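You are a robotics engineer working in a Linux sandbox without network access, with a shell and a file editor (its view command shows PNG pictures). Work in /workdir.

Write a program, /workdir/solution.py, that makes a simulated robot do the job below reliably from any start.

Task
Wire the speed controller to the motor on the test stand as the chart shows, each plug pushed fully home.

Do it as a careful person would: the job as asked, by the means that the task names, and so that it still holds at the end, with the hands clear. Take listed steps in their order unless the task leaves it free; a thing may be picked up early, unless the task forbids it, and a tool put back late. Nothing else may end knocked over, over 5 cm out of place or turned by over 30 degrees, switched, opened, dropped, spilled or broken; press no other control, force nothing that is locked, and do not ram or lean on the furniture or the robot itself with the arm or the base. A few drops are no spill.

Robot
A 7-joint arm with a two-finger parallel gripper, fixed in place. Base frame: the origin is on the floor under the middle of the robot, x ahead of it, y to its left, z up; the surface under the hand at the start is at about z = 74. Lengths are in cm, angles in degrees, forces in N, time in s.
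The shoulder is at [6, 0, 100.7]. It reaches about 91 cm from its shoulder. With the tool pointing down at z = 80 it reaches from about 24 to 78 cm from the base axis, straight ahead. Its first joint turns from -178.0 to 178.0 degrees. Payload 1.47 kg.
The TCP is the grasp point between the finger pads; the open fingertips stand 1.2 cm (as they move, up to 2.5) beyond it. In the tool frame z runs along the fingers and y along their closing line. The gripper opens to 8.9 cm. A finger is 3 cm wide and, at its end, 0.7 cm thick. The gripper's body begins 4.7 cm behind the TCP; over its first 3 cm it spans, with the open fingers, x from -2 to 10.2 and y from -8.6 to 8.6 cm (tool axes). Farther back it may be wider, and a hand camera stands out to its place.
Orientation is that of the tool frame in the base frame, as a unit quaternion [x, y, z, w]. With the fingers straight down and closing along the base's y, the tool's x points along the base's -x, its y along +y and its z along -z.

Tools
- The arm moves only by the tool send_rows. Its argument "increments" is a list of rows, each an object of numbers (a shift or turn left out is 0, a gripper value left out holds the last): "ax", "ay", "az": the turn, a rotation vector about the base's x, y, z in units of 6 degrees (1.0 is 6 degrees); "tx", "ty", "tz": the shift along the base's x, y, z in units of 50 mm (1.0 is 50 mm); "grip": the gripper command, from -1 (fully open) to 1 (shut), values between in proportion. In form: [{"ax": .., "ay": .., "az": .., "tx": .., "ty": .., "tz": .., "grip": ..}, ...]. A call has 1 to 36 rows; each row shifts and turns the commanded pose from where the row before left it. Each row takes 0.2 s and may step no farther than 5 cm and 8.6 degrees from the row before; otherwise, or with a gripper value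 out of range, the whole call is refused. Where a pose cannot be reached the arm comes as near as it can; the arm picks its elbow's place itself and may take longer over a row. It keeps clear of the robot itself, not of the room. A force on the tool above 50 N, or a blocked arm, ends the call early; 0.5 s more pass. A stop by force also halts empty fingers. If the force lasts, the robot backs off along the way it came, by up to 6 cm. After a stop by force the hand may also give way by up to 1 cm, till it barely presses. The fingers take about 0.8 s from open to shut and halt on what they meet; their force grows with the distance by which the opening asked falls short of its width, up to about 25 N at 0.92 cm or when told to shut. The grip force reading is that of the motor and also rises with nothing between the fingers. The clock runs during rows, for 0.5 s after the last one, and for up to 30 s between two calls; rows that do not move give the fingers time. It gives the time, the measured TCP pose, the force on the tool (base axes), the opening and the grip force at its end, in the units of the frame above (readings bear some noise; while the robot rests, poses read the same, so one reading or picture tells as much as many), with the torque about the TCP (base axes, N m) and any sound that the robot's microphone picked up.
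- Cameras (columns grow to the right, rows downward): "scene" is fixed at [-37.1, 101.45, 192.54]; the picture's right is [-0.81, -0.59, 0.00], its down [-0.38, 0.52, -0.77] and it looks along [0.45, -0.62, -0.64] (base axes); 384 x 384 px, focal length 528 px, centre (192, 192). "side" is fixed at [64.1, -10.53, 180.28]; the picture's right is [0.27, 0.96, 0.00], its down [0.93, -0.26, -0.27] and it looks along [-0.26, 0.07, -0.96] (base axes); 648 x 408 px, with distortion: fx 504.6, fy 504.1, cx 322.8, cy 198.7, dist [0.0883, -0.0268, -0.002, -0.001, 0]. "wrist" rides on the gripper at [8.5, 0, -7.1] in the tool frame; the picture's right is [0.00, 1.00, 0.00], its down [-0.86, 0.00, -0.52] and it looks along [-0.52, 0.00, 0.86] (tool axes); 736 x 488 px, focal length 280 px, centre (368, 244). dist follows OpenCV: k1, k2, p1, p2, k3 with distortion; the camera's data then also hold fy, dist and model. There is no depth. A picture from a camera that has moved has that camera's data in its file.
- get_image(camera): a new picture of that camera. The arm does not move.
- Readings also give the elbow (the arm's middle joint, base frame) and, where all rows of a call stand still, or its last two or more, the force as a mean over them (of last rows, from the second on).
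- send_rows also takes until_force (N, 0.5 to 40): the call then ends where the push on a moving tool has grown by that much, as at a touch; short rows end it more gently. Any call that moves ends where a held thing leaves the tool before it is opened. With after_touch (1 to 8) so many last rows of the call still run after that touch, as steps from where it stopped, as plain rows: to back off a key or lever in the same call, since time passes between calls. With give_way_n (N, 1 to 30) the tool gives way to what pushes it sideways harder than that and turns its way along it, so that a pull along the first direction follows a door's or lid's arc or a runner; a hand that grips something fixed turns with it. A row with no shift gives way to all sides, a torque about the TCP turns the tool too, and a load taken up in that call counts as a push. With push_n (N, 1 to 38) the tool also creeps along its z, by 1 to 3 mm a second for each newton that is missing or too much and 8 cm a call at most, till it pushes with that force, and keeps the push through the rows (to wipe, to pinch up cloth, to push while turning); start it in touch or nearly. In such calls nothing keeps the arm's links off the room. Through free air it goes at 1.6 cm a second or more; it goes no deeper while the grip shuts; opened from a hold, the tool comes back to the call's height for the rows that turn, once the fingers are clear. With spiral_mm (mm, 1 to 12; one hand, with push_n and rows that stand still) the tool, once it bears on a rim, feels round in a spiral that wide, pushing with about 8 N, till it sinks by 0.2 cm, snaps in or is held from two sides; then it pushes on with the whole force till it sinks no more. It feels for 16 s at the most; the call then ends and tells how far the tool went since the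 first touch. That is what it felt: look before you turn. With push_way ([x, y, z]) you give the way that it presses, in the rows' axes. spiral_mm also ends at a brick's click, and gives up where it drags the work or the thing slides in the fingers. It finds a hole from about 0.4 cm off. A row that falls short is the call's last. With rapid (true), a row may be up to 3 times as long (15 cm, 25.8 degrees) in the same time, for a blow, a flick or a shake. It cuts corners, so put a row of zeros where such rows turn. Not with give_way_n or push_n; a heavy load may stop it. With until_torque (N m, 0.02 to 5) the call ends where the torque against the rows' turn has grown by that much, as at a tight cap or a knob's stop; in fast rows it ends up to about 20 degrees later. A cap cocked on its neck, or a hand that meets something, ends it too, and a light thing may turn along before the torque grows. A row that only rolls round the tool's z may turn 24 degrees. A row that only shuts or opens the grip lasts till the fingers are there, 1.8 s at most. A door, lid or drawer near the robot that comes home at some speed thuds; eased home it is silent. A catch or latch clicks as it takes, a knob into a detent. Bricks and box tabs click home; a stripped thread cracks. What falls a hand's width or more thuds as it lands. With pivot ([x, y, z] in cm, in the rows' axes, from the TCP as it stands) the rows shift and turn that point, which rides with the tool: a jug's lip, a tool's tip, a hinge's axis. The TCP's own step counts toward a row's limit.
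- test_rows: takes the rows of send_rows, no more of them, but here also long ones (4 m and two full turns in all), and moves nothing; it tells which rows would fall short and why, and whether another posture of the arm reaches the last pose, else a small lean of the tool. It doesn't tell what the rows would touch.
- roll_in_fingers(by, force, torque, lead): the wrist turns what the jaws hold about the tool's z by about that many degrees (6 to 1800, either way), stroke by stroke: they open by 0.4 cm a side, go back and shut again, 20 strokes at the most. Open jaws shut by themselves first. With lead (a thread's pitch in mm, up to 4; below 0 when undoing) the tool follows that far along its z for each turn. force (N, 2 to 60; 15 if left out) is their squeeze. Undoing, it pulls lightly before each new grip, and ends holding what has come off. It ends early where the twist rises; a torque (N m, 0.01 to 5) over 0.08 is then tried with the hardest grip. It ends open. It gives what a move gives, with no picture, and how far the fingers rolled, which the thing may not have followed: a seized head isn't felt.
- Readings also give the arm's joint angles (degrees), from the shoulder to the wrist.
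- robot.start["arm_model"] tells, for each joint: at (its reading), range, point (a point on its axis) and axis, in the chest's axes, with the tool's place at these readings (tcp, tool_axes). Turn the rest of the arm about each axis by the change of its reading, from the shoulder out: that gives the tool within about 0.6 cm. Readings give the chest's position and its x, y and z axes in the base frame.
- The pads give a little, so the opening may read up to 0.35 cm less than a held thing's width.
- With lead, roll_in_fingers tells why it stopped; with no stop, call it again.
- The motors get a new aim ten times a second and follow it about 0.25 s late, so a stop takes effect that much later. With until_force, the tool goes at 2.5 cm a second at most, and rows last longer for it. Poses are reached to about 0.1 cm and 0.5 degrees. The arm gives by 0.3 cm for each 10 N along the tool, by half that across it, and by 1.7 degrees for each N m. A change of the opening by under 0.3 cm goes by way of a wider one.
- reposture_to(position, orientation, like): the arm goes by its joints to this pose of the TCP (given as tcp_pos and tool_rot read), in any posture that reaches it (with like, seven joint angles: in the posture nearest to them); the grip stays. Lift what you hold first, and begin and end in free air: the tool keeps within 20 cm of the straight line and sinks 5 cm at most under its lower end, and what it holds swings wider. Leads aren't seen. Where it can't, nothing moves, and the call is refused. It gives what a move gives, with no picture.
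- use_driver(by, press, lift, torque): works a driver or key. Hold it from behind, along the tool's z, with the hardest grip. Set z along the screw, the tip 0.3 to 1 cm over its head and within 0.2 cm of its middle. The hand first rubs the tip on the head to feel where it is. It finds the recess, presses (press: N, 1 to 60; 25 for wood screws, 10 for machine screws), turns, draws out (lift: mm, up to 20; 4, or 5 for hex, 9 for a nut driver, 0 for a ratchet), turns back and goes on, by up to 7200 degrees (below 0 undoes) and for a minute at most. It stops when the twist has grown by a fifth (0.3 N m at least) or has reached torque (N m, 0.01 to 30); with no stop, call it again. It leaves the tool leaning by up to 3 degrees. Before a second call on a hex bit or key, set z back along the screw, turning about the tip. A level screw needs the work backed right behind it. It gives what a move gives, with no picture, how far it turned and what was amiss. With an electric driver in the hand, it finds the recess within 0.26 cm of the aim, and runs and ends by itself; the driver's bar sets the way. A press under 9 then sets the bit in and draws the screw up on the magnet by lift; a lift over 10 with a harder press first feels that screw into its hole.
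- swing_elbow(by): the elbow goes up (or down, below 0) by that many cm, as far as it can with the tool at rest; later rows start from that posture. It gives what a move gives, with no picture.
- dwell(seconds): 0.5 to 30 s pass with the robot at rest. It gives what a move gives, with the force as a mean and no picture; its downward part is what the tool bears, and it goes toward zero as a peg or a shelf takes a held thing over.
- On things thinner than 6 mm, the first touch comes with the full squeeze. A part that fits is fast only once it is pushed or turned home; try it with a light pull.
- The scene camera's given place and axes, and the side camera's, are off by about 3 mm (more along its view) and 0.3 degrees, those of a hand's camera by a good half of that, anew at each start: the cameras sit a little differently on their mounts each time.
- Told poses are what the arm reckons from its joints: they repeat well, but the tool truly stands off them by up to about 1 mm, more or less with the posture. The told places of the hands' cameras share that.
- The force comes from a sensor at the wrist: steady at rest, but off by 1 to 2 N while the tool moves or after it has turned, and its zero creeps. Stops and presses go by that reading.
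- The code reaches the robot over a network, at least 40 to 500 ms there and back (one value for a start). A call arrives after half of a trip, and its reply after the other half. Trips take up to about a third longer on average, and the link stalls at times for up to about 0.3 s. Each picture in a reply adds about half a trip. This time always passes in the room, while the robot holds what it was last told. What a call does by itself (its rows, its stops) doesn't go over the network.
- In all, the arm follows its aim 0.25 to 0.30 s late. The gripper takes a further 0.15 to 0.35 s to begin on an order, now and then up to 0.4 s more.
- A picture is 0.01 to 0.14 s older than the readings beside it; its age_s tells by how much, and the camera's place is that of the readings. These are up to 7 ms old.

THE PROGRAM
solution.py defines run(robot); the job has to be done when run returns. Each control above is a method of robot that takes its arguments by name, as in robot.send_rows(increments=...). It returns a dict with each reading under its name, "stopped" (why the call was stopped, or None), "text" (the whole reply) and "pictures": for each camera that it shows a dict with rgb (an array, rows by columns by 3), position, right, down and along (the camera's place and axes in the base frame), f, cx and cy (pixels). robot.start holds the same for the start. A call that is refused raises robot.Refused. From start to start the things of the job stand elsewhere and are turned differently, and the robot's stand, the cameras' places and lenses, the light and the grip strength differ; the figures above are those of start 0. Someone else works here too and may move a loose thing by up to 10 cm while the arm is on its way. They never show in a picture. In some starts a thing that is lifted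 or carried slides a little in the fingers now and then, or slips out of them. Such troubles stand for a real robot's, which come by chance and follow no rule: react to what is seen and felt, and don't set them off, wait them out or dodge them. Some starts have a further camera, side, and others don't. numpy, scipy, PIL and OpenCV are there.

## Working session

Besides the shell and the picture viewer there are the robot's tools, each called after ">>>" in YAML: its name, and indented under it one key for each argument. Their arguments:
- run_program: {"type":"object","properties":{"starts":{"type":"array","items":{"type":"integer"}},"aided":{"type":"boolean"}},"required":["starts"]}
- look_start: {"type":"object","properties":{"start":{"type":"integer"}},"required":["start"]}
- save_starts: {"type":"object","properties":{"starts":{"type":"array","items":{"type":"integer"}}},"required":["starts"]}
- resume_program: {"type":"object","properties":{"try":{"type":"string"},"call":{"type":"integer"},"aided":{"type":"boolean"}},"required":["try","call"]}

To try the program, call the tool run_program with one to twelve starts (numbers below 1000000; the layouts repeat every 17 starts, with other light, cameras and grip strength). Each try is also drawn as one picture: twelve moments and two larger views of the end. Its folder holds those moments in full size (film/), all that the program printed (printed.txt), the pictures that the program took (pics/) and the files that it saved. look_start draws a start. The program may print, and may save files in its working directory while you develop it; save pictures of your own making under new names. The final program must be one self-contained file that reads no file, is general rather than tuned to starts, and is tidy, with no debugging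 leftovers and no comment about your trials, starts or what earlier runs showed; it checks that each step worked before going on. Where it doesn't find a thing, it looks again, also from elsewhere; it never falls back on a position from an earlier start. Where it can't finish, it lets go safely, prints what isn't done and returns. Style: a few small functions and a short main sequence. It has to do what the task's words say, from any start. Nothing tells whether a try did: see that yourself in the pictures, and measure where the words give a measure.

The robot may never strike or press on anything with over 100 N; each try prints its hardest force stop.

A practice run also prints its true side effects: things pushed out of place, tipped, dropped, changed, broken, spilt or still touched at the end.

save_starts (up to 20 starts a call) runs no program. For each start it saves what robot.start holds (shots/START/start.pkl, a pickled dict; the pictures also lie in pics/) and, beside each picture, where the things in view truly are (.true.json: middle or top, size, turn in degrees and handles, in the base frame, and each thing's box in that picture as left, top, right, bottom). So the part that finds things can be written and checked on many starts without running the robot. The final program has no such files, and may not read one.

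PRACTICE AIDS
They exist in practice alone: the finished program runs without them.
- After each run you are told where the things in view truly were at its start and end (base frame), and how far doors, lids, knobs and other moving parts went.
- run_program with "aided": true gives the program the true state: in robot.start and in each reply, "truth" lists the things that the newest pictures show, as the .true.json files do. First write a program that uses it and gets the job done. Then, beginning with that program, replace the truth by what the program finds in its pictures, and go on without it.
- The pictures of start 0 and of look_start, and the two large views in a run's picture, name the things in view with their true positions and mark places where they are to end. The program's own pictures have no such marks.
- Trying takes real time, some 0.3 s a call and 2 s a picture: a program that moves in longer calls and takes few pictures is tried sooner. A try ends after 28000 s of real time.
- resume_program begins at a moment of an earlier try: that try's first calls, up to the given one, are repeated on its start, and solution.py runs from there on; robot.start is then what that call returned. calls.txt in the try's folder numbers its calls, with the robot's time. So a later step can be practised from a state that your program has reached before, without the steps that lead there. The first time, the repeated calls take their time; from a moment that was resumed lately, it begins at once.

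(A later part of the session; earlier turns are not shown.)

View /workdir/v/m.png

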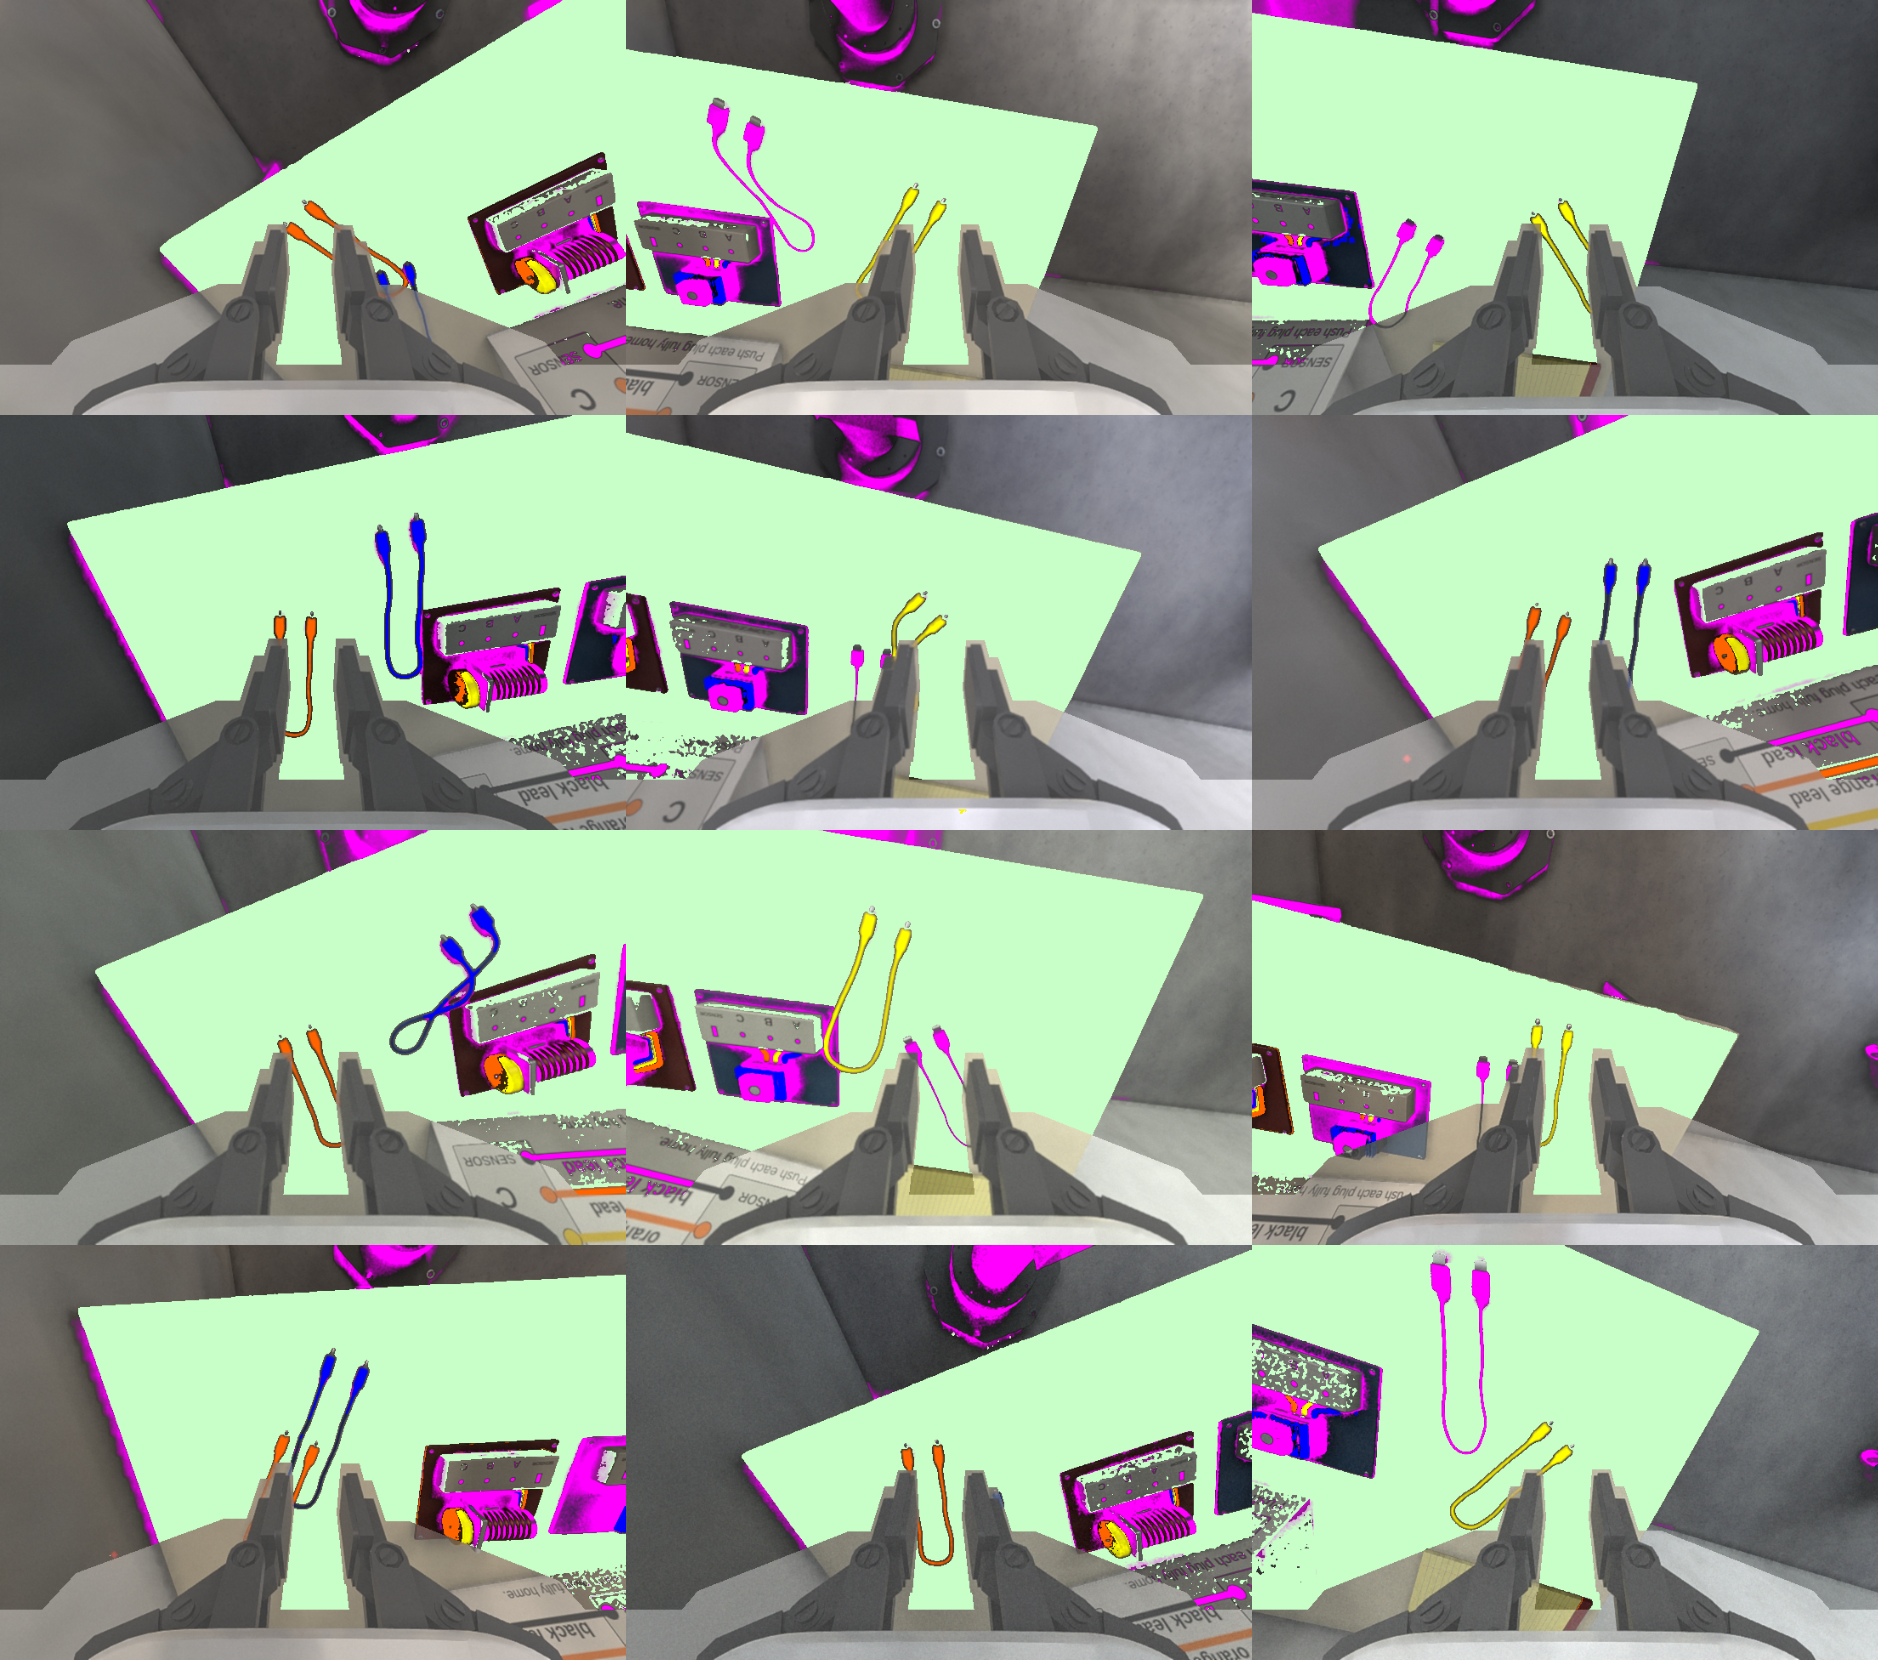

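```bash
cd /workdir && ls -R src dev | head -50 && cat src/a_head.py src/b_view.py
```

```text
dev:
base.py
e1.py
e2.py
e3.py
geo.py
kin.py
mont.py

src:
a_head.py
b_view.py
"""Wire the speed controller to the motor as the chart shows.

The plugs lie flat and the sockets face up, so each plug is gripped with the hand leaning
along it, tipped upright and pushed home. A plug that cannot be gripped that way where it
lies is first moved to a free spot. Lengths are in cm, angles in degrees, forces in N.
"""
from dataclasses import dataclass, replace
from itertools import product

import cv2
import numpy as np
from scipy import ndimage
from scipy.optimize import least_squares
from scipy.spatial.transform import Rotation

UP = np.array([0.0, 0.0, 1.0])

# Leads
HUES = {"blue": (220, 18), "yellow": (48, 12), "orange": (22, 10)}
BODY, PIN = 2.4, 1.0
BULLET_SECTION, SENSOR_SECTION = (1.1, 1.1), (1.7, 1.0)
LEAD_REACH = 33.0

# Test stand; the sockets are listed from the motor's end to the controller's
LABELS = {"motor": ("C", "B", "A", "sensor"), "controller": ("sensor", "C", "B", "A")}
SOCKET_PITCH, BLOCK_PITCH, BLOCK_HEIGHT = 3.3, 21.0, 3.0

# Hand, in tool axes
FINGER_END, FINGER_HALF = 2.5, 1.5
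CAMERA_AT, CAMERA_ALONG = np.array([8.5, 0.0, -7.0]), np.array([-0.52, 0.0, 0.855])
LEAN = 55.0


class Setback(Exception):
    """A step did not work out and may be tried afresh."""


# ---------------------------------------------------------------- geometry

def turned(yaw, pitch=0.0, roll=0.0):
    return Rotation.from_euler("ZYX", [yaw, pitch, roll], degrees=True).as_matrix()


def bearing(vector):
    return float(np.degrees(np.arctan2(vector[1], vector[0])))


def nearest_turn(angle, to=0.0):
    return to + (angle - to + 180) % 360 - 180


def apart(a, b):
    return float(np.linalg.norm(np.subtract(a, b)))


def lattice(xs, ys, zs):
    return np.array(list(product(xs, ys, zs)), float)


def sheet(origin, axes, xs, ys, step):
    """A grid of points in a frame's xy plane; rows run along x and columns along y."""
    x, y = np.meshgrid(np.arange(xs[0], xs[1] + step / 2, step),
                       np.arange(ys[0], ys[1] + step / 2, step), indexing="ij")
    return origin + x[..., None] * axes[:, 0] + y[..., None] * axes[:, 1]


def ramp(value, low, high):
    return np.clip((value - low) / (high - low), 0, 1)


def largest_patch(mask):
    labels, count = ndimage.label(mask)
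    return labels == 1 + np.bincount(labels.ravel())[1:].argmax() if count else mask


@dataclass
class Pose:
    """A tool pose with a level closing line.

    heading points to the camera's side and counts on past 180 as the wrist winds up;
    tilt leans the fingers from straight down toward that side.
    """
    at: np.ndarray
    heading: float
    tilt: float

    @property
    def axes(self):
        return turned(self.heading, -self.tilt, 180)

    def shifted(self, by):
        return replace(self, at=self.at + by)


def pose_with(tool_point, place, heading, tilt):
    """The pose that brings a point riding with the tool to a place."""
    pose = Pose(place, heading, tilt)
    return pose.shifted(-pose.axes @ tool_point)


def viewpoint(target, distance, heading, tilt):
    return pose_with(CAMERA_AT + distance * CAMERA_ALONG, target, heading, tilt)


@dataclass
class Plug:
    """A plug's body: x runs toward the pin and y across its width."""
    colour: str
    at: np.ndarray
    yaw: float
    pitch: float = 0.0
    roll: float = 0.0
    match: float = 0.0

    @property
    def axes(self):
        return turned(self.yaw, self.pitch, self.roll)

    @property
    def section(self):
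        return SENSOR_SECTION if self.colour == "black" else BULLET_SECTION

    @property
    def on_edge(self):
        return abs(np.sin(np.radians(self.roll))) > 0.7

    @property
    def width(self):
        return self.section[int(self.on_edge)]

    @property
    def height(self):
        return self.section[1 - self.on_edge]

    def ahead(self, by):
        return self.at + by * self.axes[:, 0]


# ---------------------------------------------------------------- pictures

class View:
    """A picture of the hand camera; mount corrects the camera's told place and axes."""

    def __init__(self, picture, tcp, tool_axes, opening, mount):
        self.picture = picture
        self.rgb = cv2.GaussianBlur(picture["rgb"].astype(np.float32), (0, 0), 0.6)
        self.hue, self.saturation, self.value = cv2.split(cv2.cvtColor(self.rgb, cv2.COLOR_RGB2HSV))
        self.centre = np.array([picture["cx"], picture["cy"]]) - 0.5
        self.remount(mount)
        self.clear = self.past_hand(tcp, tool_axes, opening / 2)
        self.masks = {}

    def remount(self, mount):
        told = np.column_stack([self.picture[name] for name in ("right", "down", "along")])
        self.at = self.picture["position"] + told @ mount[:3]
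        self.axes = told @ turned(*mount[3:6])

    def pixels(self, points):
        local = (points - self.at) @ self.axes
        return self.centre + self.picture["f"] * local[..., :2] / np.maximum(local[..., 2:], 0.1)

    def on_level(self, pixels, z):
        slopes = (pixels - self.centre) / self.picture["f"]
        rays = slopes @ self.axes[:, :2].T + self.axes[:, 2]
        return self.at + rays * ((z - self.at[2]) / np.minimum(rays[..., 2], -1e-3))[..., None]

    def sample(self, image, points):
        where = self.pixels(points).astype(np.float32)
        return cv2.remap(image.astype(np.float32), where, None, cv2.INTER_LINEAR)

    def past_hand(self, tcp, tool_axes, gap):
        """1 where the room shows, 0 where the hand hides it."""
        pad = lattice((-1.6, 1.65), (gap - 0.08, gap + 0.8), (-1.5, FINGER_END + 0.1))
        rib = lattice((-1.0, 1.0), (gap, gap + 1.45), (-1.5, FINGER_END - 0.4))
        link = np.r_[lattice((-1.5, 1.7), (gap, gap + 2.0), (-1.2, -4.5)),
                     lattice((-1.5, 1.2), (gap + 6.0,), (-3.0, -4.5))]
        clear = np.ones(self.value.shape, np.float32)
        for part, side in product((pad, rib, link), (-1, 1)):
            outline = self.pixels(tcp + (part * [1, side, 1]) @ tool_axes.T)
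            cv2.fillConvexPoly(clear, cv2.convexHull(outline.round().astype(np.int32)), 0)
        clear[int(0.88 * len(clear)):] = 0
        return clear

    def mask(self, colour):
        """How much of each pixel has a lead's colour."""
        if colour not in self.masks:
            self.masks[colour] = self.clear * (self.dark() if colour == "black" else self.tinted(colour))
        return self.masks[colour]

    def dark(self):
        around = ndimage.grey_closing(cv2.blur(self.value, (5, 5)), size=71)
        grey = ramp(self.saturation * self.value / (around + 1), 0.2, 0.13)
        return ramp(self.value / (around + 1), 0.62, 0.32) * grey

    def tinted(self, colour):
        hue, spread = HUES[colour]
        strength = self.saturation * (abs(self.hue - hue) < spread) * (self.value > 25)
        near_core = cv2.dilate((strength > 0.6).astype(np.uint8), np.ones((5, 5)))
        return near_core * (ramp(strength, 0.15, 0.68) if colour == "blue" else ramp(strength, 0.4, 0.78))

    def bare(self, table_points):
        """True where a pixel looks like the table, which most of the given points show."""
        smooth = np.log(cv2.blur(self.rgb, (3, 3)) + 2)
        tint = smooth - smooth.mean(axis=2, keepdims=True)
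        shown = self.sample(self.clear, table_points) > 0.9
        usual = np.median(self.sample(tint, table_points)[shown], axis=0)
        return (np.linalg.norm(tint - usual, axis=2) < 0.11) & (self.mask("black") < 0.4) & (self.clear > 0)


# ---------------------------------------------------------------- the stand and the chart

class Stand:
    """The two socket blocks. The frame sits on the table midway along the row of sockets,
    with x toward the motor and the controller behind them and y toward the controller."""

    def __init__(self, blocks, top):
        self.blocks, self.top = np.reshape(blocks, (2, 3)), top
        self.table = top - BLOCK_HEIGHT
        self.yaw = bearing(self.blocks[1] - self.blocks[0]) - 90
        self.at, self.axes = np.r_[self.blocks[:, :2].mean(axis=0), self.table], turned(self.yaw)
        self.sockets = {(unit, label): np.array([x, y, top]) + (k - 1.5) * SOCKET_PITCH * turned(yaw)[:, 1]
                        for unit, (x, y, yaw) in zip(LABELS, self.blocks)
                        for k, label in enumerate(LABELS[unit])}

    def place(self, x, y, z=0.0):
        return self.at + self.axes @ [x, y, z]

    def local(self, points):
        return (points - self.at) @ self.axes


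def spot_stand(view, table):
    """The stand's rough place, from its red and blue plates and the blocks on them."""
    points = sheet(table * UP, np.eye(3), (20, 85), (-65, 65), 0.2)
    hue, saturation, _ = cv2.split(cv2.cvtColor(view.sample(view.rgb * view.clear[..., None], points),
                                                cv2.COLOR_RGB2HSV))
    plates = []
    for plate_hue in (2, 210):
        mask = (abs(nearest_turn(hue - plate_hue)) < 13) & (saturation > 0.28) & (saturation < 0.68)
        mask = ndimage.binary_opening(mask, np.ones((4, 4)))
        mask &= largest_patch(ndimage.binary_dilation(mask, iterations=12))
        if mask.sum() < 800:
            return None
        plates.append(np.array(cv2.minAreaRect(points[mask][:, :2].astype(np.float32))[0]))
    yaw = bearing(plates[1] - plates[0]) - 90
    blocks = [spot_block(view, np.r_[plate, table + BLOCK_HEIGHT], yaw) for plate in plates]
    if min(score for score, _ in blocks) < 0.5:
        return None
    motor, controller = (middle for _, middle in blocks)
    yaw = bearing(controller - motor) - 90
    return Stand([[*motor[:2], yaw], [*controller[:2], yaw]], table + BLOCK_HEIGHT)


def spot_block(view, near, yaw):
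    """Match a block's light top with its four dark sockets; gives the score and the row's middle."""
    x, y, _ = sheet(0, np.eye(3), (-1.4, 2.4), (-7.6, 7.6), 0.1).transpose(2, 0, 1)
    holes = np.hypot(x, y % SOCKET_PITCH - SOCKET_PITCH / 2) < 0.35
    pattern = ((x < 1.55) & (abs(y) < 6.95) & ~holes).astype(np.float32)
    found = []
    for angle in yaw + np.arange(-12, 13, 1.5):
        points = sheet(near, turned(angle), (-12, 6), (-13, 13), 0.1)
        edges = [cv2.GaussianBlur(image, (0, 0), 1.5) - cv2.GaussianBlur(image, (0, 0), 6)
                 for image in (view.sample(view.rgb.min(axis=2), points), pattern)]
        _, score, _, (column, row) = cv2.minMaxLoc(cv2.matchTemplate(*edges, cv2.TM_CCOEFF_NORMED))
        found.append((score, points[row + 14, column + 76]))
    return max(found, key=lambda entry: entry[0])


def hole_middle(view, near, axes):
    """The middle of the empty socket close to a place, or None if it is not in plain view."""
    for _ in range(3):
        points = sheet(near, axes, (-1.1, 1.1), (-0.8, 0.8), 0.025)
        light = view.sample(view.rgb.min(axis=2), points)
        high, low = np.percentile(light, [60, 1])
        if view.sample(view.clear, points).min() < 1 or low > 0.75 * high - 1:
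            return None
        weight = ramp((high - light) / (high - low), 0.3, 0.7)
        near = np.tensordot(weight, points, 2) / weight.sum()
    return near if weight.sum() - weight[2:-2, 2:-2].sum() < 0.5 else None


def calibrate(views, stand):
    """Fit the blocks and the camera's mount together to the sockets seen from several sides."""
    sightings = []
    for view, (name, place) in product(views, stand.sockets.items()):
        middle = hole_middle(view, place, stand.axes)
        if middle is not None:
            sightings.append((view, name, view.pixels(middle)))
    if any(sum(name[0] == unit for _, name, _ in sightings) < 6 for unit in LABELS):
        raise Setback("too few sockets are in view")

    def misfit(values):
        sockets = Stand(values[6:12], values[12]).sockets
        for view in views:
            view.remount(values)
        errors = [view.pixels(sockets[name]) - pixel for view, name, pixel in sightings]
        return np.r_[np.ravel(errors), 1.5 * values[:6]]

    start = np.r_[np.zeros(6), stand.blocks.ravel(), stand.top]
    fit = least_squares(misfit, start, loss="soft_l1", f_scale=0.5)
    if np.median(abs(fit.fun)) > 0.6:
        raise Setback("the sockets do not fit the stand")
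    return Stand(fit.x[6:12], fit.x[12]), fit.x[:6]


# ---------------------------------------------------------------- plugs

def plug_pattern(section, yaw, step):
    """Weights that sum to 1 over a plug's body and lead when nothing lies round them."""
    x, y, _ = sheet(0, turned(-yaw), (-3, 3), (-3, 3), step).transpose(2, 0, 1)
    half = section[0] / 2
    body = (abs(x) < BODY / 2) & (abs(y) < half)
    lead = (x < -BODY / 2 - 0.3) & (x > -BODY / 2 - 1.5) & (abs(y) < 0.2)
    flanks = (abs(x) < BODY / 2) & (abs(abs(y) - half - 0.7) < 0.2)
    ends = (abs(abs(x) - BODY / 2 - 0.8) < 0.3) & (abs(abs(y) - half) < 0.15)
    parts = ((1.1, body & (abs(y) > 0.25)), (-0.4, body), (0.3, lead), (-0.5, lead[::-1, ::-1]),
             (-0.6, flanks), (-0.6, ends))
    return sum(weight * part / part.sum() for weight, part in parts).astype(np.float32)


def spot_plugs(view, colour, around, reach):
    """Likely plugs of a colour on the level of a place and near it, the best first."""
    step, yaws = 0.125, np.arange(0, 360, 15)
    points = sheet(around, np.eye(3), (-reach, reach), (-reach, reach), step)
    mask = view.sample(view.mask(colour), points)
    section = Plug(colour, around, 0).section
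    scores = np.array([cv2.filter2D(mask, -1, plug_pattern(section, yaw, step)) for yaw in yaws])
    best = scores.max(axis=0)
    peaks = np.argwhere((best > 0.4) & (best == ndimage.maximum_filter(best, 21)))
    plugs = [Plug(colour, points[i, j], yaws[scores[:, i, j].argmax()], match=best[i, j]) for i, j in peaks]
    return sorted(plugs, key=lambda plug: -plug.match)[:8]


def cover(outline, pixels, blur):
    """How far each pixel lies within the convex hull of some picture points."""
    hull = outline[cv2.convexHull(outline.astype(np.float32), returnPoints=False)[:, 0]]
    normals = (np.roll(hull, -1, axis=0) - hull) @ [[0, -1], [1, 0]]
    normals /= np.linalg.norm(normals, axis=1, keepdims=True) + 1e-9
    outside = (normals @ pixels.T - (normals * hull).sum(axis=1, keepdims=True)).max(axis=0)
    return 0.5 - 0.5 * np.tanh(outside / blur)


def silhouette(view, plug, pixels, blur):
    """The plug's coloured body and sleeve as the view would show them."""
    def ring(x, radius):
        return [[x, radius * np.cos(a), radius * np.sin(a)] for a in np.arange(8) * np.pi / 4]

    axes, (y, z) = plug.axes, np.array(plug.section) / 2
    body = np.r_[lattice((-BODY / 2, BODY / 2), (0.1 - y, y - 0.1), (-z, z)),
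                 lattice((-BODY / 2, BODY / 2), (-y, y), (0.1 - z, z - 0.1))]
    sleeve = np.array(ring(-BODY / 2 + 0.2, 0.42) + ring(-BODY / 2 - 1.5, 0.22))
    pin = lattice((BODY / 2, BODY / 2 + PIN), (0.3 - y, y - 0.3), (-0.23, 0.23))
    body, sleeve, pin = (cover(view.pixels(plug.at + part @ axes.T), pixels, blur) for part in (body, sleeve, pin))
    pin_in_front = ramp((view.at - plug.ahead(BODY / 2)) @ axes[:, 0], -1, 1)
    return np.maximum(body, sleeve) * (1 - pin * pin_in_front)


def fit_plug(views, guess, slack):
    """Fit a plug's outline to pictures. slack gives the expected error of the guess along the
    plug, across it and off its top, and in yaw, pitch and roll; 0 keeps that part fixed."""
    slack, frame = np.array(slack, float), turned(guess.yaw, guess.pitch)
    windows = []
    for view in views:
        radius = 2.3 * view.picture["f"] / ((guess.at - view.at) @ view.axes[:, 2])
        offsets = lattice(*[np.linspace(-1, 1, 61)] * 2, [0])[:, :2]
        pixels = view.pixels(guess.at) + radius * offsets[np.hypot(*offsets.T) < 1]
        seen, clear = (ndimage.map_coordinates(image, pixels.T[::-1], order=1)
                       for image in (view.mask(guess.colour), view.clear))
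        windows.append((view, pixels[clear > 0.99], seen[clear > 0.99]))

    def varied(values):
        change = np.zeros(6)
        change[slack > 0] = values * slack[slack > 0]
        return Plug(guess.colour, guess.at + frame @ change[:3], *(change[3:] + (guess.yaw, guess.pitch, guess.roll)))

    def misfit(values):
        plug = varied(values)
        return np.concatenate([silhouette(view, plug, pixels, 1.3) - seen for view, pixels, seen in windows] + [values])

    plug = varied(least_squares(misfit, np.zeros(np.count_nonzero(slack)), ftol=1e-4, max_nfev=30).x)
    overlaps = []
    for view, pixels, seen in windows:
        drawn = silhouette(view, plug, pixels, 1.3)
        overlaps.append(np.minimum(drawn, seen).sum() / max(np.maximum(drawn, seen).sum(), 250))
    return replace(plug, match=min(overlaps))
```

```bash
cd /workdir && cat dev/base.py dev/kin.py dev/geo.py dev/mont.py; cat dev/e2.py; cat /tmp/a.py; ls runs
```

```text
import numpy as np, cv2, pickle, time
from scipy.spatial.transform import Rotation as Rot
DOWN=np.array([[-1.,0,0],[0,1,0],[0,0,-1]])
def rot(ax,deg): 
    ax=np.asarray(ax,float); return Rot.from_rotvec(ax/np.linalg.norm(ax)*np.radians(deg)).as_matrix()
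X,Y,Z=np.eye(3)
class Arm:
    def __init__(s,robot):
        s.r=robot; s.last=robot.start; s.g=None; s.n=0
    @property
    def p(s): return np.array(s.last['tcp_pos'],float)
    @property
    def R(s): return Rot.from_quat(s.last['tool_rot']).as_matrix()
    def rows(s,p,R=None,step=4.5,turn=8):
        R=s.R if R is None else R
        d=np.asarray(p,float)-s.p; w=np.degrees(Rot.from_matrix(R@s.R.T).as_rotvec())
        n=int(max(1,np.ceil(np.linalg.norm(d)/step),np.ceil(np.linalg.norm(w)/turn)))
        return [dict(zip(('tx','ty','tz','ax','ay','az'),map(float,np.r_[d/5/n,w/6/n]))) for _ in range(n)]
    def send(s,rows,**k):
        for i in range(0,len(rows),36):
            s.last=s.r.send_rows(increments=rows[i:i+36],**k)
            if s.last['stopped']: print('STOP',s.last['stopped']); break
        return s.last
    def move(s,p,R=None,step=4.5,turn=8,**k):
        return s.send(s.rows(p,R,step,turn),**k)
    def grip(s,g): return s.send([{'grip':float(g)},{},{}])
    def pic(s,cam='wrist',name=None):
        r=s.r.get_image(camera=cam); P=r['pictures'][cam]
        P['tcp']=s.p;P['R']=s.R;P['width']=s.last['width'];P['truth']=r.get('truth');P['q']=s.last['joint angles']
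        pickle.dump(P,open(f'p{s.n:03d}_{name or cam}.pkl','wb')); s.n+=1
        return P
    def say(s,t=''):
        l=s.last; print(t,'t',l['time'],l['tcp_pos'],l['tool_rot'],'F',l['ft_force'],'w',l['width'],l['gripper_force'],l['joint angles'])
    def dwell(s,t=.5): s.last=s.r.dwell(seconds=t); return s.last
    def open(s,w): return s.grip(1-2*w/8.9)
    def fine(s,p,R=None,**k):
        s.move(p,R,**k); s.dwell(); s.move(p,R); s.dwell()
def frame(u,v,th):
    u=np.asarray(u,float);v=np.asarray(v,float);c,s=np.cos(np.radians(th)),np.sin(np.radians(th))
    z=s*u-c*v;x=c*u+s*v; return np.c_[x,np.cross(z,x),z]
import numpy as np,pickle
from scipy.spatial.transform import Rotation as Rot
from scipy.optimize import least_squares
import cv2
M=pickle.load(open('/workdir/shots/0/start.pkl','rb'))['arm_model']
pt=np.array(M['point'])+[0,0,100.7];ax=np.array(M['axis']);at=np.array(M['at']);rg=np.array(M['range'])
tcp=np.array(M['tcp'])+[0,0,100.7];T=np.array(M['tool_axes']).T
def fk(q):
    R=np.eye(3);t=np.zeros(3);ps=[];as_=[]
    for i in range(7):
        ps.append(R@pt[i]+t);as_.append(R@ax[i])
        r=cv2.Rodrigues(ax[i]*np.radians(q[i]-at[i]))[0]; t=t+R@(pt[i]-r@pt[i]);R=R@r
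    return R@tcp+t,R@T,np.array(ps),np.array(as_)
def ori(psi,tilt):
    return Rot.from_euler('ZY',[psi,-tilt],degrees=True).as_matrix()@np.diag([1.,-1,-1])
def ik(p,R,q):
    q=np.array(q,float)
    for it in range(80):
        a,A,ps,xs=fk(q); e=np.r_[p-a,20*cv2.Rodrigues(R@A.T)[0].ravel()]
        J=np.r_[np.cross(xs,a-ps).T,20*xs.T]
        Ji=J.T@np.linalg.inv(J@J.T+1*np.eye(6))
        g=np.exp(-(q-rg[:,0])/15)-np.exp(-(rg[:,1]-q)/15)
        dq=np.degrees(Ji@e)+(np.eye(7)-Ji@J)@g*(25 if it<72 else 0)
        q=np.clip(q+dq/max(1,abs(dq).max()/20),rg[:,0],rg[:,1])
    return q,np.linalg.norm(e),np.minimum(q-rg[:,0],rg[:,1]-q).min()
def seed(p,psi):
    b=np.degrees(np.arctan2(p[1],p[0]-6)); return np.array([b,-10,0,110,0,70,np.clip(b-psi,-170,170)])
if __name__=='__main__':
  np.set_printoptions(precision=0,suppress=True,linewidth=150)
  print(fk([47.4, -88.9, -100.6, 158.8, -118.9, 52.8, -146.4])[:2])
  for psi in (180,165):
   for x in (34,39,44,50,59):
    for y in (-28,-18,-8,2,12,22):
        p=np.array([x,y,81.]); q,e,m=ik(p,ori(psi,-35),[47.4, -88.9, -100.6, 158.8, -118.9, 52.8, -146.4]); print(psi,x,y,q,round(e,2),round(m),fk(q)[2][3])
  for psi in (0,45,90,135,180,215):
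    print('psi',psi)
    for x in (27,33,40,47,54,61):
        print(x,[ (lambda q,e,m: round(m) if e<.1 else -1)(*ik(np.array([x,y,76.7]),ori(psi,55),seed([x-20*np.cos(np.radians(psi)),y-20*np.sin(np.radians(psi))],psi))) for y in range(-55,50,10)])
import numpy as np,pickle,cv2,glob
def L(f): return pickle.load(open(glob.glob(f)[0],'rb'))
def ray(P,uv):
    d=P['along']+P['right']*(uv[0]-P['cx'])/P['f']+P['down']*(uv[1]-P['cy'])/P['f']; return d/np.linalg.norm(d)
def proj(P,X):
    d=np.asarray(X,float)-P['position']; z=d@P['along']; x=d@P['right']/z;y=d@P['down']/z
    if 'dist' in P:
        k1,k2,p1,p2,k3=P['dist']; r=x*x+y*y; s=1+k1*r+k2*r*r+k3*r**3
        x,y=x*s+2*p1*x*y+p2*(r+2*x*x),y*s+p1*(r+2*y*y)+2*p2*x*y
    return np.stack([P['cx']+P['f']*x,P['cy']+P.get('fy',P['f'])*y],-1)
def tri(obs):
    A=0;b=0
    for P,uv in obs:
        d=ray(P,uv);M=np.eye(3)-np.outer(d,d);A=A+M;b=b+M@P['position']
    X=np.linalg.solve(A,b); return X,[np.round(proj(P,X)-uv,2) for P,uv in obs]
def onz(P,uv,z):
    d=ray(P,uv); return P['position']+d*(z-P['position'][2])/d[2]
def ortho(P,o,a,b,ra,rb,res,grid=1):
    s,t=np.meshgrid(np.arange(*ra,res),np.arange(*rb,res))
    uv=proj(P,np.asarray(o,float)+s[...,None]*np.asarray(a)+t[...,None]*np.asarray(b)).astype(np.float32)-.5
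    im=cv2.remap(P['rgb'],uv[...,0],uv[...,1],cv2.INTER_CUBIC)
    im=(255*(im/255)**.6).astype(np.uint8)
    if grid:
        for x in np.arange(np.ceil(ra[0]),ra[1],grid):
            for y in np.arange(np.ceil(rb[0]),rb[1],grid):
                cv2.circle(im,(int(round((x-ra[0])/res)),int(round((y-rb[0])/res))),2 if x%5==0 and y%5==0 else 1,(255,0,0) if x==0 or y==0 else (0,255,0),-1)
    return im
import sys,glob,pickle,cv2,numpy as np,os
def mont(ims,cols,out,labels=None):
    h=max(i.shape[0] for i in ims);w=max(i.shape[1] for i in ims)
    rows=(len(ims)+cols-1)//cols; M=np.zeros((rows*h,cols*w,3),np.uint8)
    for k,i in enumerate(ims):
        if i.ndim==2: i=np.dstack([i]*3)
        i=np.ascontiguousarray(i)
        if labels: i=i.copy(); cv2.putText(i,str(labels[k]),(4,16),0,.5,(255,0,255),1)
        M[k//cols*h:k//cols*h+i.shape[0],k%cols*w:k%cols*w+i.shape[1]]=i
    cv2.imwrite(out,M[:,:,::-1])
if __name__=='__main__':
    cols=int(sys.argv[1]); sc=float(sys.argv[2]); fs=sys.argv[3:]
    ims=[pickle.load(open(f,'rb'))['rgb'] if f.endswith('pkl') else cv2.imread(f)[:,:,::-1] for f in fs]
    if os.environ.get('CROP'):
        a,b,c,d=map(int,os.environ['CROP'].split(',')); ims=[i[b:d,a:c] for i in ims]
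    if os.environ.get('GAM'): ims=[(255*(i/255)**float(os.environ['GAM'])).astype(np.uint8) for i in ims]
    ims=[cv2.resize(i,None,fx=sc,fy=sc,interpolation=cv2.INTER_CUBIC if sc>1 else cv2.INTER_AREA) for i in ims]
    mont(ims,cols,'/workdir/v/m.png',[os.path.basename(f) for f in fs])
def run(robot):
    a=Arm(robot); th=55
    def allp(): a.pic(); a.pic('side'); a.pic('scene')
    def tr():
        for t in robot.get_image(camera='wrist')['truth']:
            if 'plug' in t['name'] and np.linalg.norm(np.array(t['centre'])-a.p)<6: print('   ',t)
    u=rot(Z,-1)@-X; c=np.array([29.6,-24.8,74.55]); tip=c+1.7*u; face=c+.5*u
    R=frame(u,Z,th)
    c2=np.array([1.5,0,2.5]); c1=np.array([-1.5,0,2.5])
    p=face-.15*u-u*(u@(R@c2)); p[2]=74-(R@c1)[2]
    a.open(2.6); a.move(p+[0,0,8],R); a.say('mv'); a.dwell(); a.say('dw'); a.dwell(); a.say('dw'); a.send([{}]); a.say('zero'); a.send([{}]); a.say('zero')
    a.fine(p+[0,0,1.5],R); a.say('fine'); print(p); a.pic()
    a.move(p-[0,0,1],R,step=.1,until_force=2); a.say('touch'); a.send([{'tz':.01}]); a.say('up')
    a.grip(1); a.say('gripped'); allp()
    T=a.R.T@(tip-a.p); print('tip in tool',T); tr()
    a.move(a.p+[0,0,8]); a.pic(); tr()
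    R2=frame(-Z,-X,th); hole=np.array([45.9,-12.45,77.8])
    a.move(hole+[-8,-4,5]-R2@T,R2); a.say(); allp()
    a.fine(hole+[0,0,1]-R2@T,R2); a.say(); allp(); tr()
    a.move(a.p-[0,0,2.6],R2,step=.1,until_force=3); a.say('touch'); a.pic(); tr()
    r=a.send([{}]*10,push_n=15,spiral_mm=4,push_way=[0,0,-1]); print(r['text']); a.pic(); tr()
    a.dwell(); a.say(); print('tip',a.p+a.R@T)
    a.open(1.9); a.say(); a.pic(); tr()
    a.move(a.p-4*R2[:,2]); allp(); tr()
    a.move(a.p+[-5,0,5]); allp()
import sys,time,pickle,glob; sys.path.insert(0,'dev')
from mont import mont
exec(open('src/a_head.py').read()+open('src/b_view.py').read())
np.set_printoptions(precision=2,suppress=True,linewidth=200)
def V(f,m=np.zeros(6)):
    P=pickle.load(open(f,'rb')); return View(P,P['tcp'],P['R'],P['width'],m)
for i in range(17):
    s=pickle.load(open(f'shots/{i}/start.pkl','rb'));v=View(s['pictures']['wrist'],np.array(s['tcp_pos']),Rotation.from_quat(s['tool_rot']).as_matrix(),8.9,np.zeros(6))
    st=spot_stand(v,74); print(i,st and st.blocks.ravel())
ims=[]
for d in sorted(glob.glob('runs/004*')):
    st=spot_stand(V(d+'/p000_over.pkl'),74); t=time.time()
    s2,m=calibrate([V(f) for f in sorted(glob.glob(d+'/p*cal.pkl'))],st); print(d,st.blocks.ravel(),s2.blocks.ravel(),s2.top,m,time.time()-t)
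    for k in (7,10,13,16):
        far,a,b=[V(glob.glob(d+f'/p{k+j:03d}*')[0],m) for j in range(3)]
        c=far.on_level(far.centre,74.55)
        t=time.time()
        cands=[p for col in ('blue','yellow','orange','black') for p in spot_plugs(far,col,c,35)]; t1=time.time()-t
        g=min(cands,key=lambda p:apart(p.at,c)); t=time.time()
        p=fit_plug([a,b],g,(1,1,1,20,20,20)); t2=time.time()-t
        q=fit_plug([b],g,(1,1,0,20,0,0))
        T=[x for x in far.picture['truth'] if 'plug' in x['name']]
        tr=min(T,key=lambda x:apart(x['centre'],c))
        print('  ',g.colour,'%.2f %.2f'%(g.match,p.match),(p.ahead(.5)-tr['centre'])@turned(p.yaw),np.array([nearest_turn(p.yaw-tr['yaw']+90),p.pitch,p.roll]),(q.ahead(.5)-tr['centre'])@turned(p.yaw),'%.1f %.1fs'%(t1,t2),
          ' '.join(('T' if min(apart(x['centre'],y.at) for x in T)<1.2 else 'f')+y.colour[:3]+'%.2f/%.2f'%(y.match,fit_plug([far],y,(1,1,0,20,0,0)).match) for y in cands))
        if k in(7,16):
            o=far.picture['rgb'].copy(); bare=far.bare(sheet(s2.at,s2.axes,(-20,-6),(-40,40),1)); o[bare]=(200,255,200)
            for col,cc in dict(blue=(0,0,255),yellow=(255,255,0),orange=(255,100,0),black=(255,0,255)).items():
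                w=far.mask(col)[...,None]; o=(o*(1-w)+w*cc).astype('u1')
            o[far.clear==0]+=60
            ims.append(cv2.resize(o,None,fx=.85,fy=.85))
mont(ims,3,'v/m.png')
002_start0
003_start0
004_start11
004_start12
004_start14
004_start2
004_start5
004_start8
```

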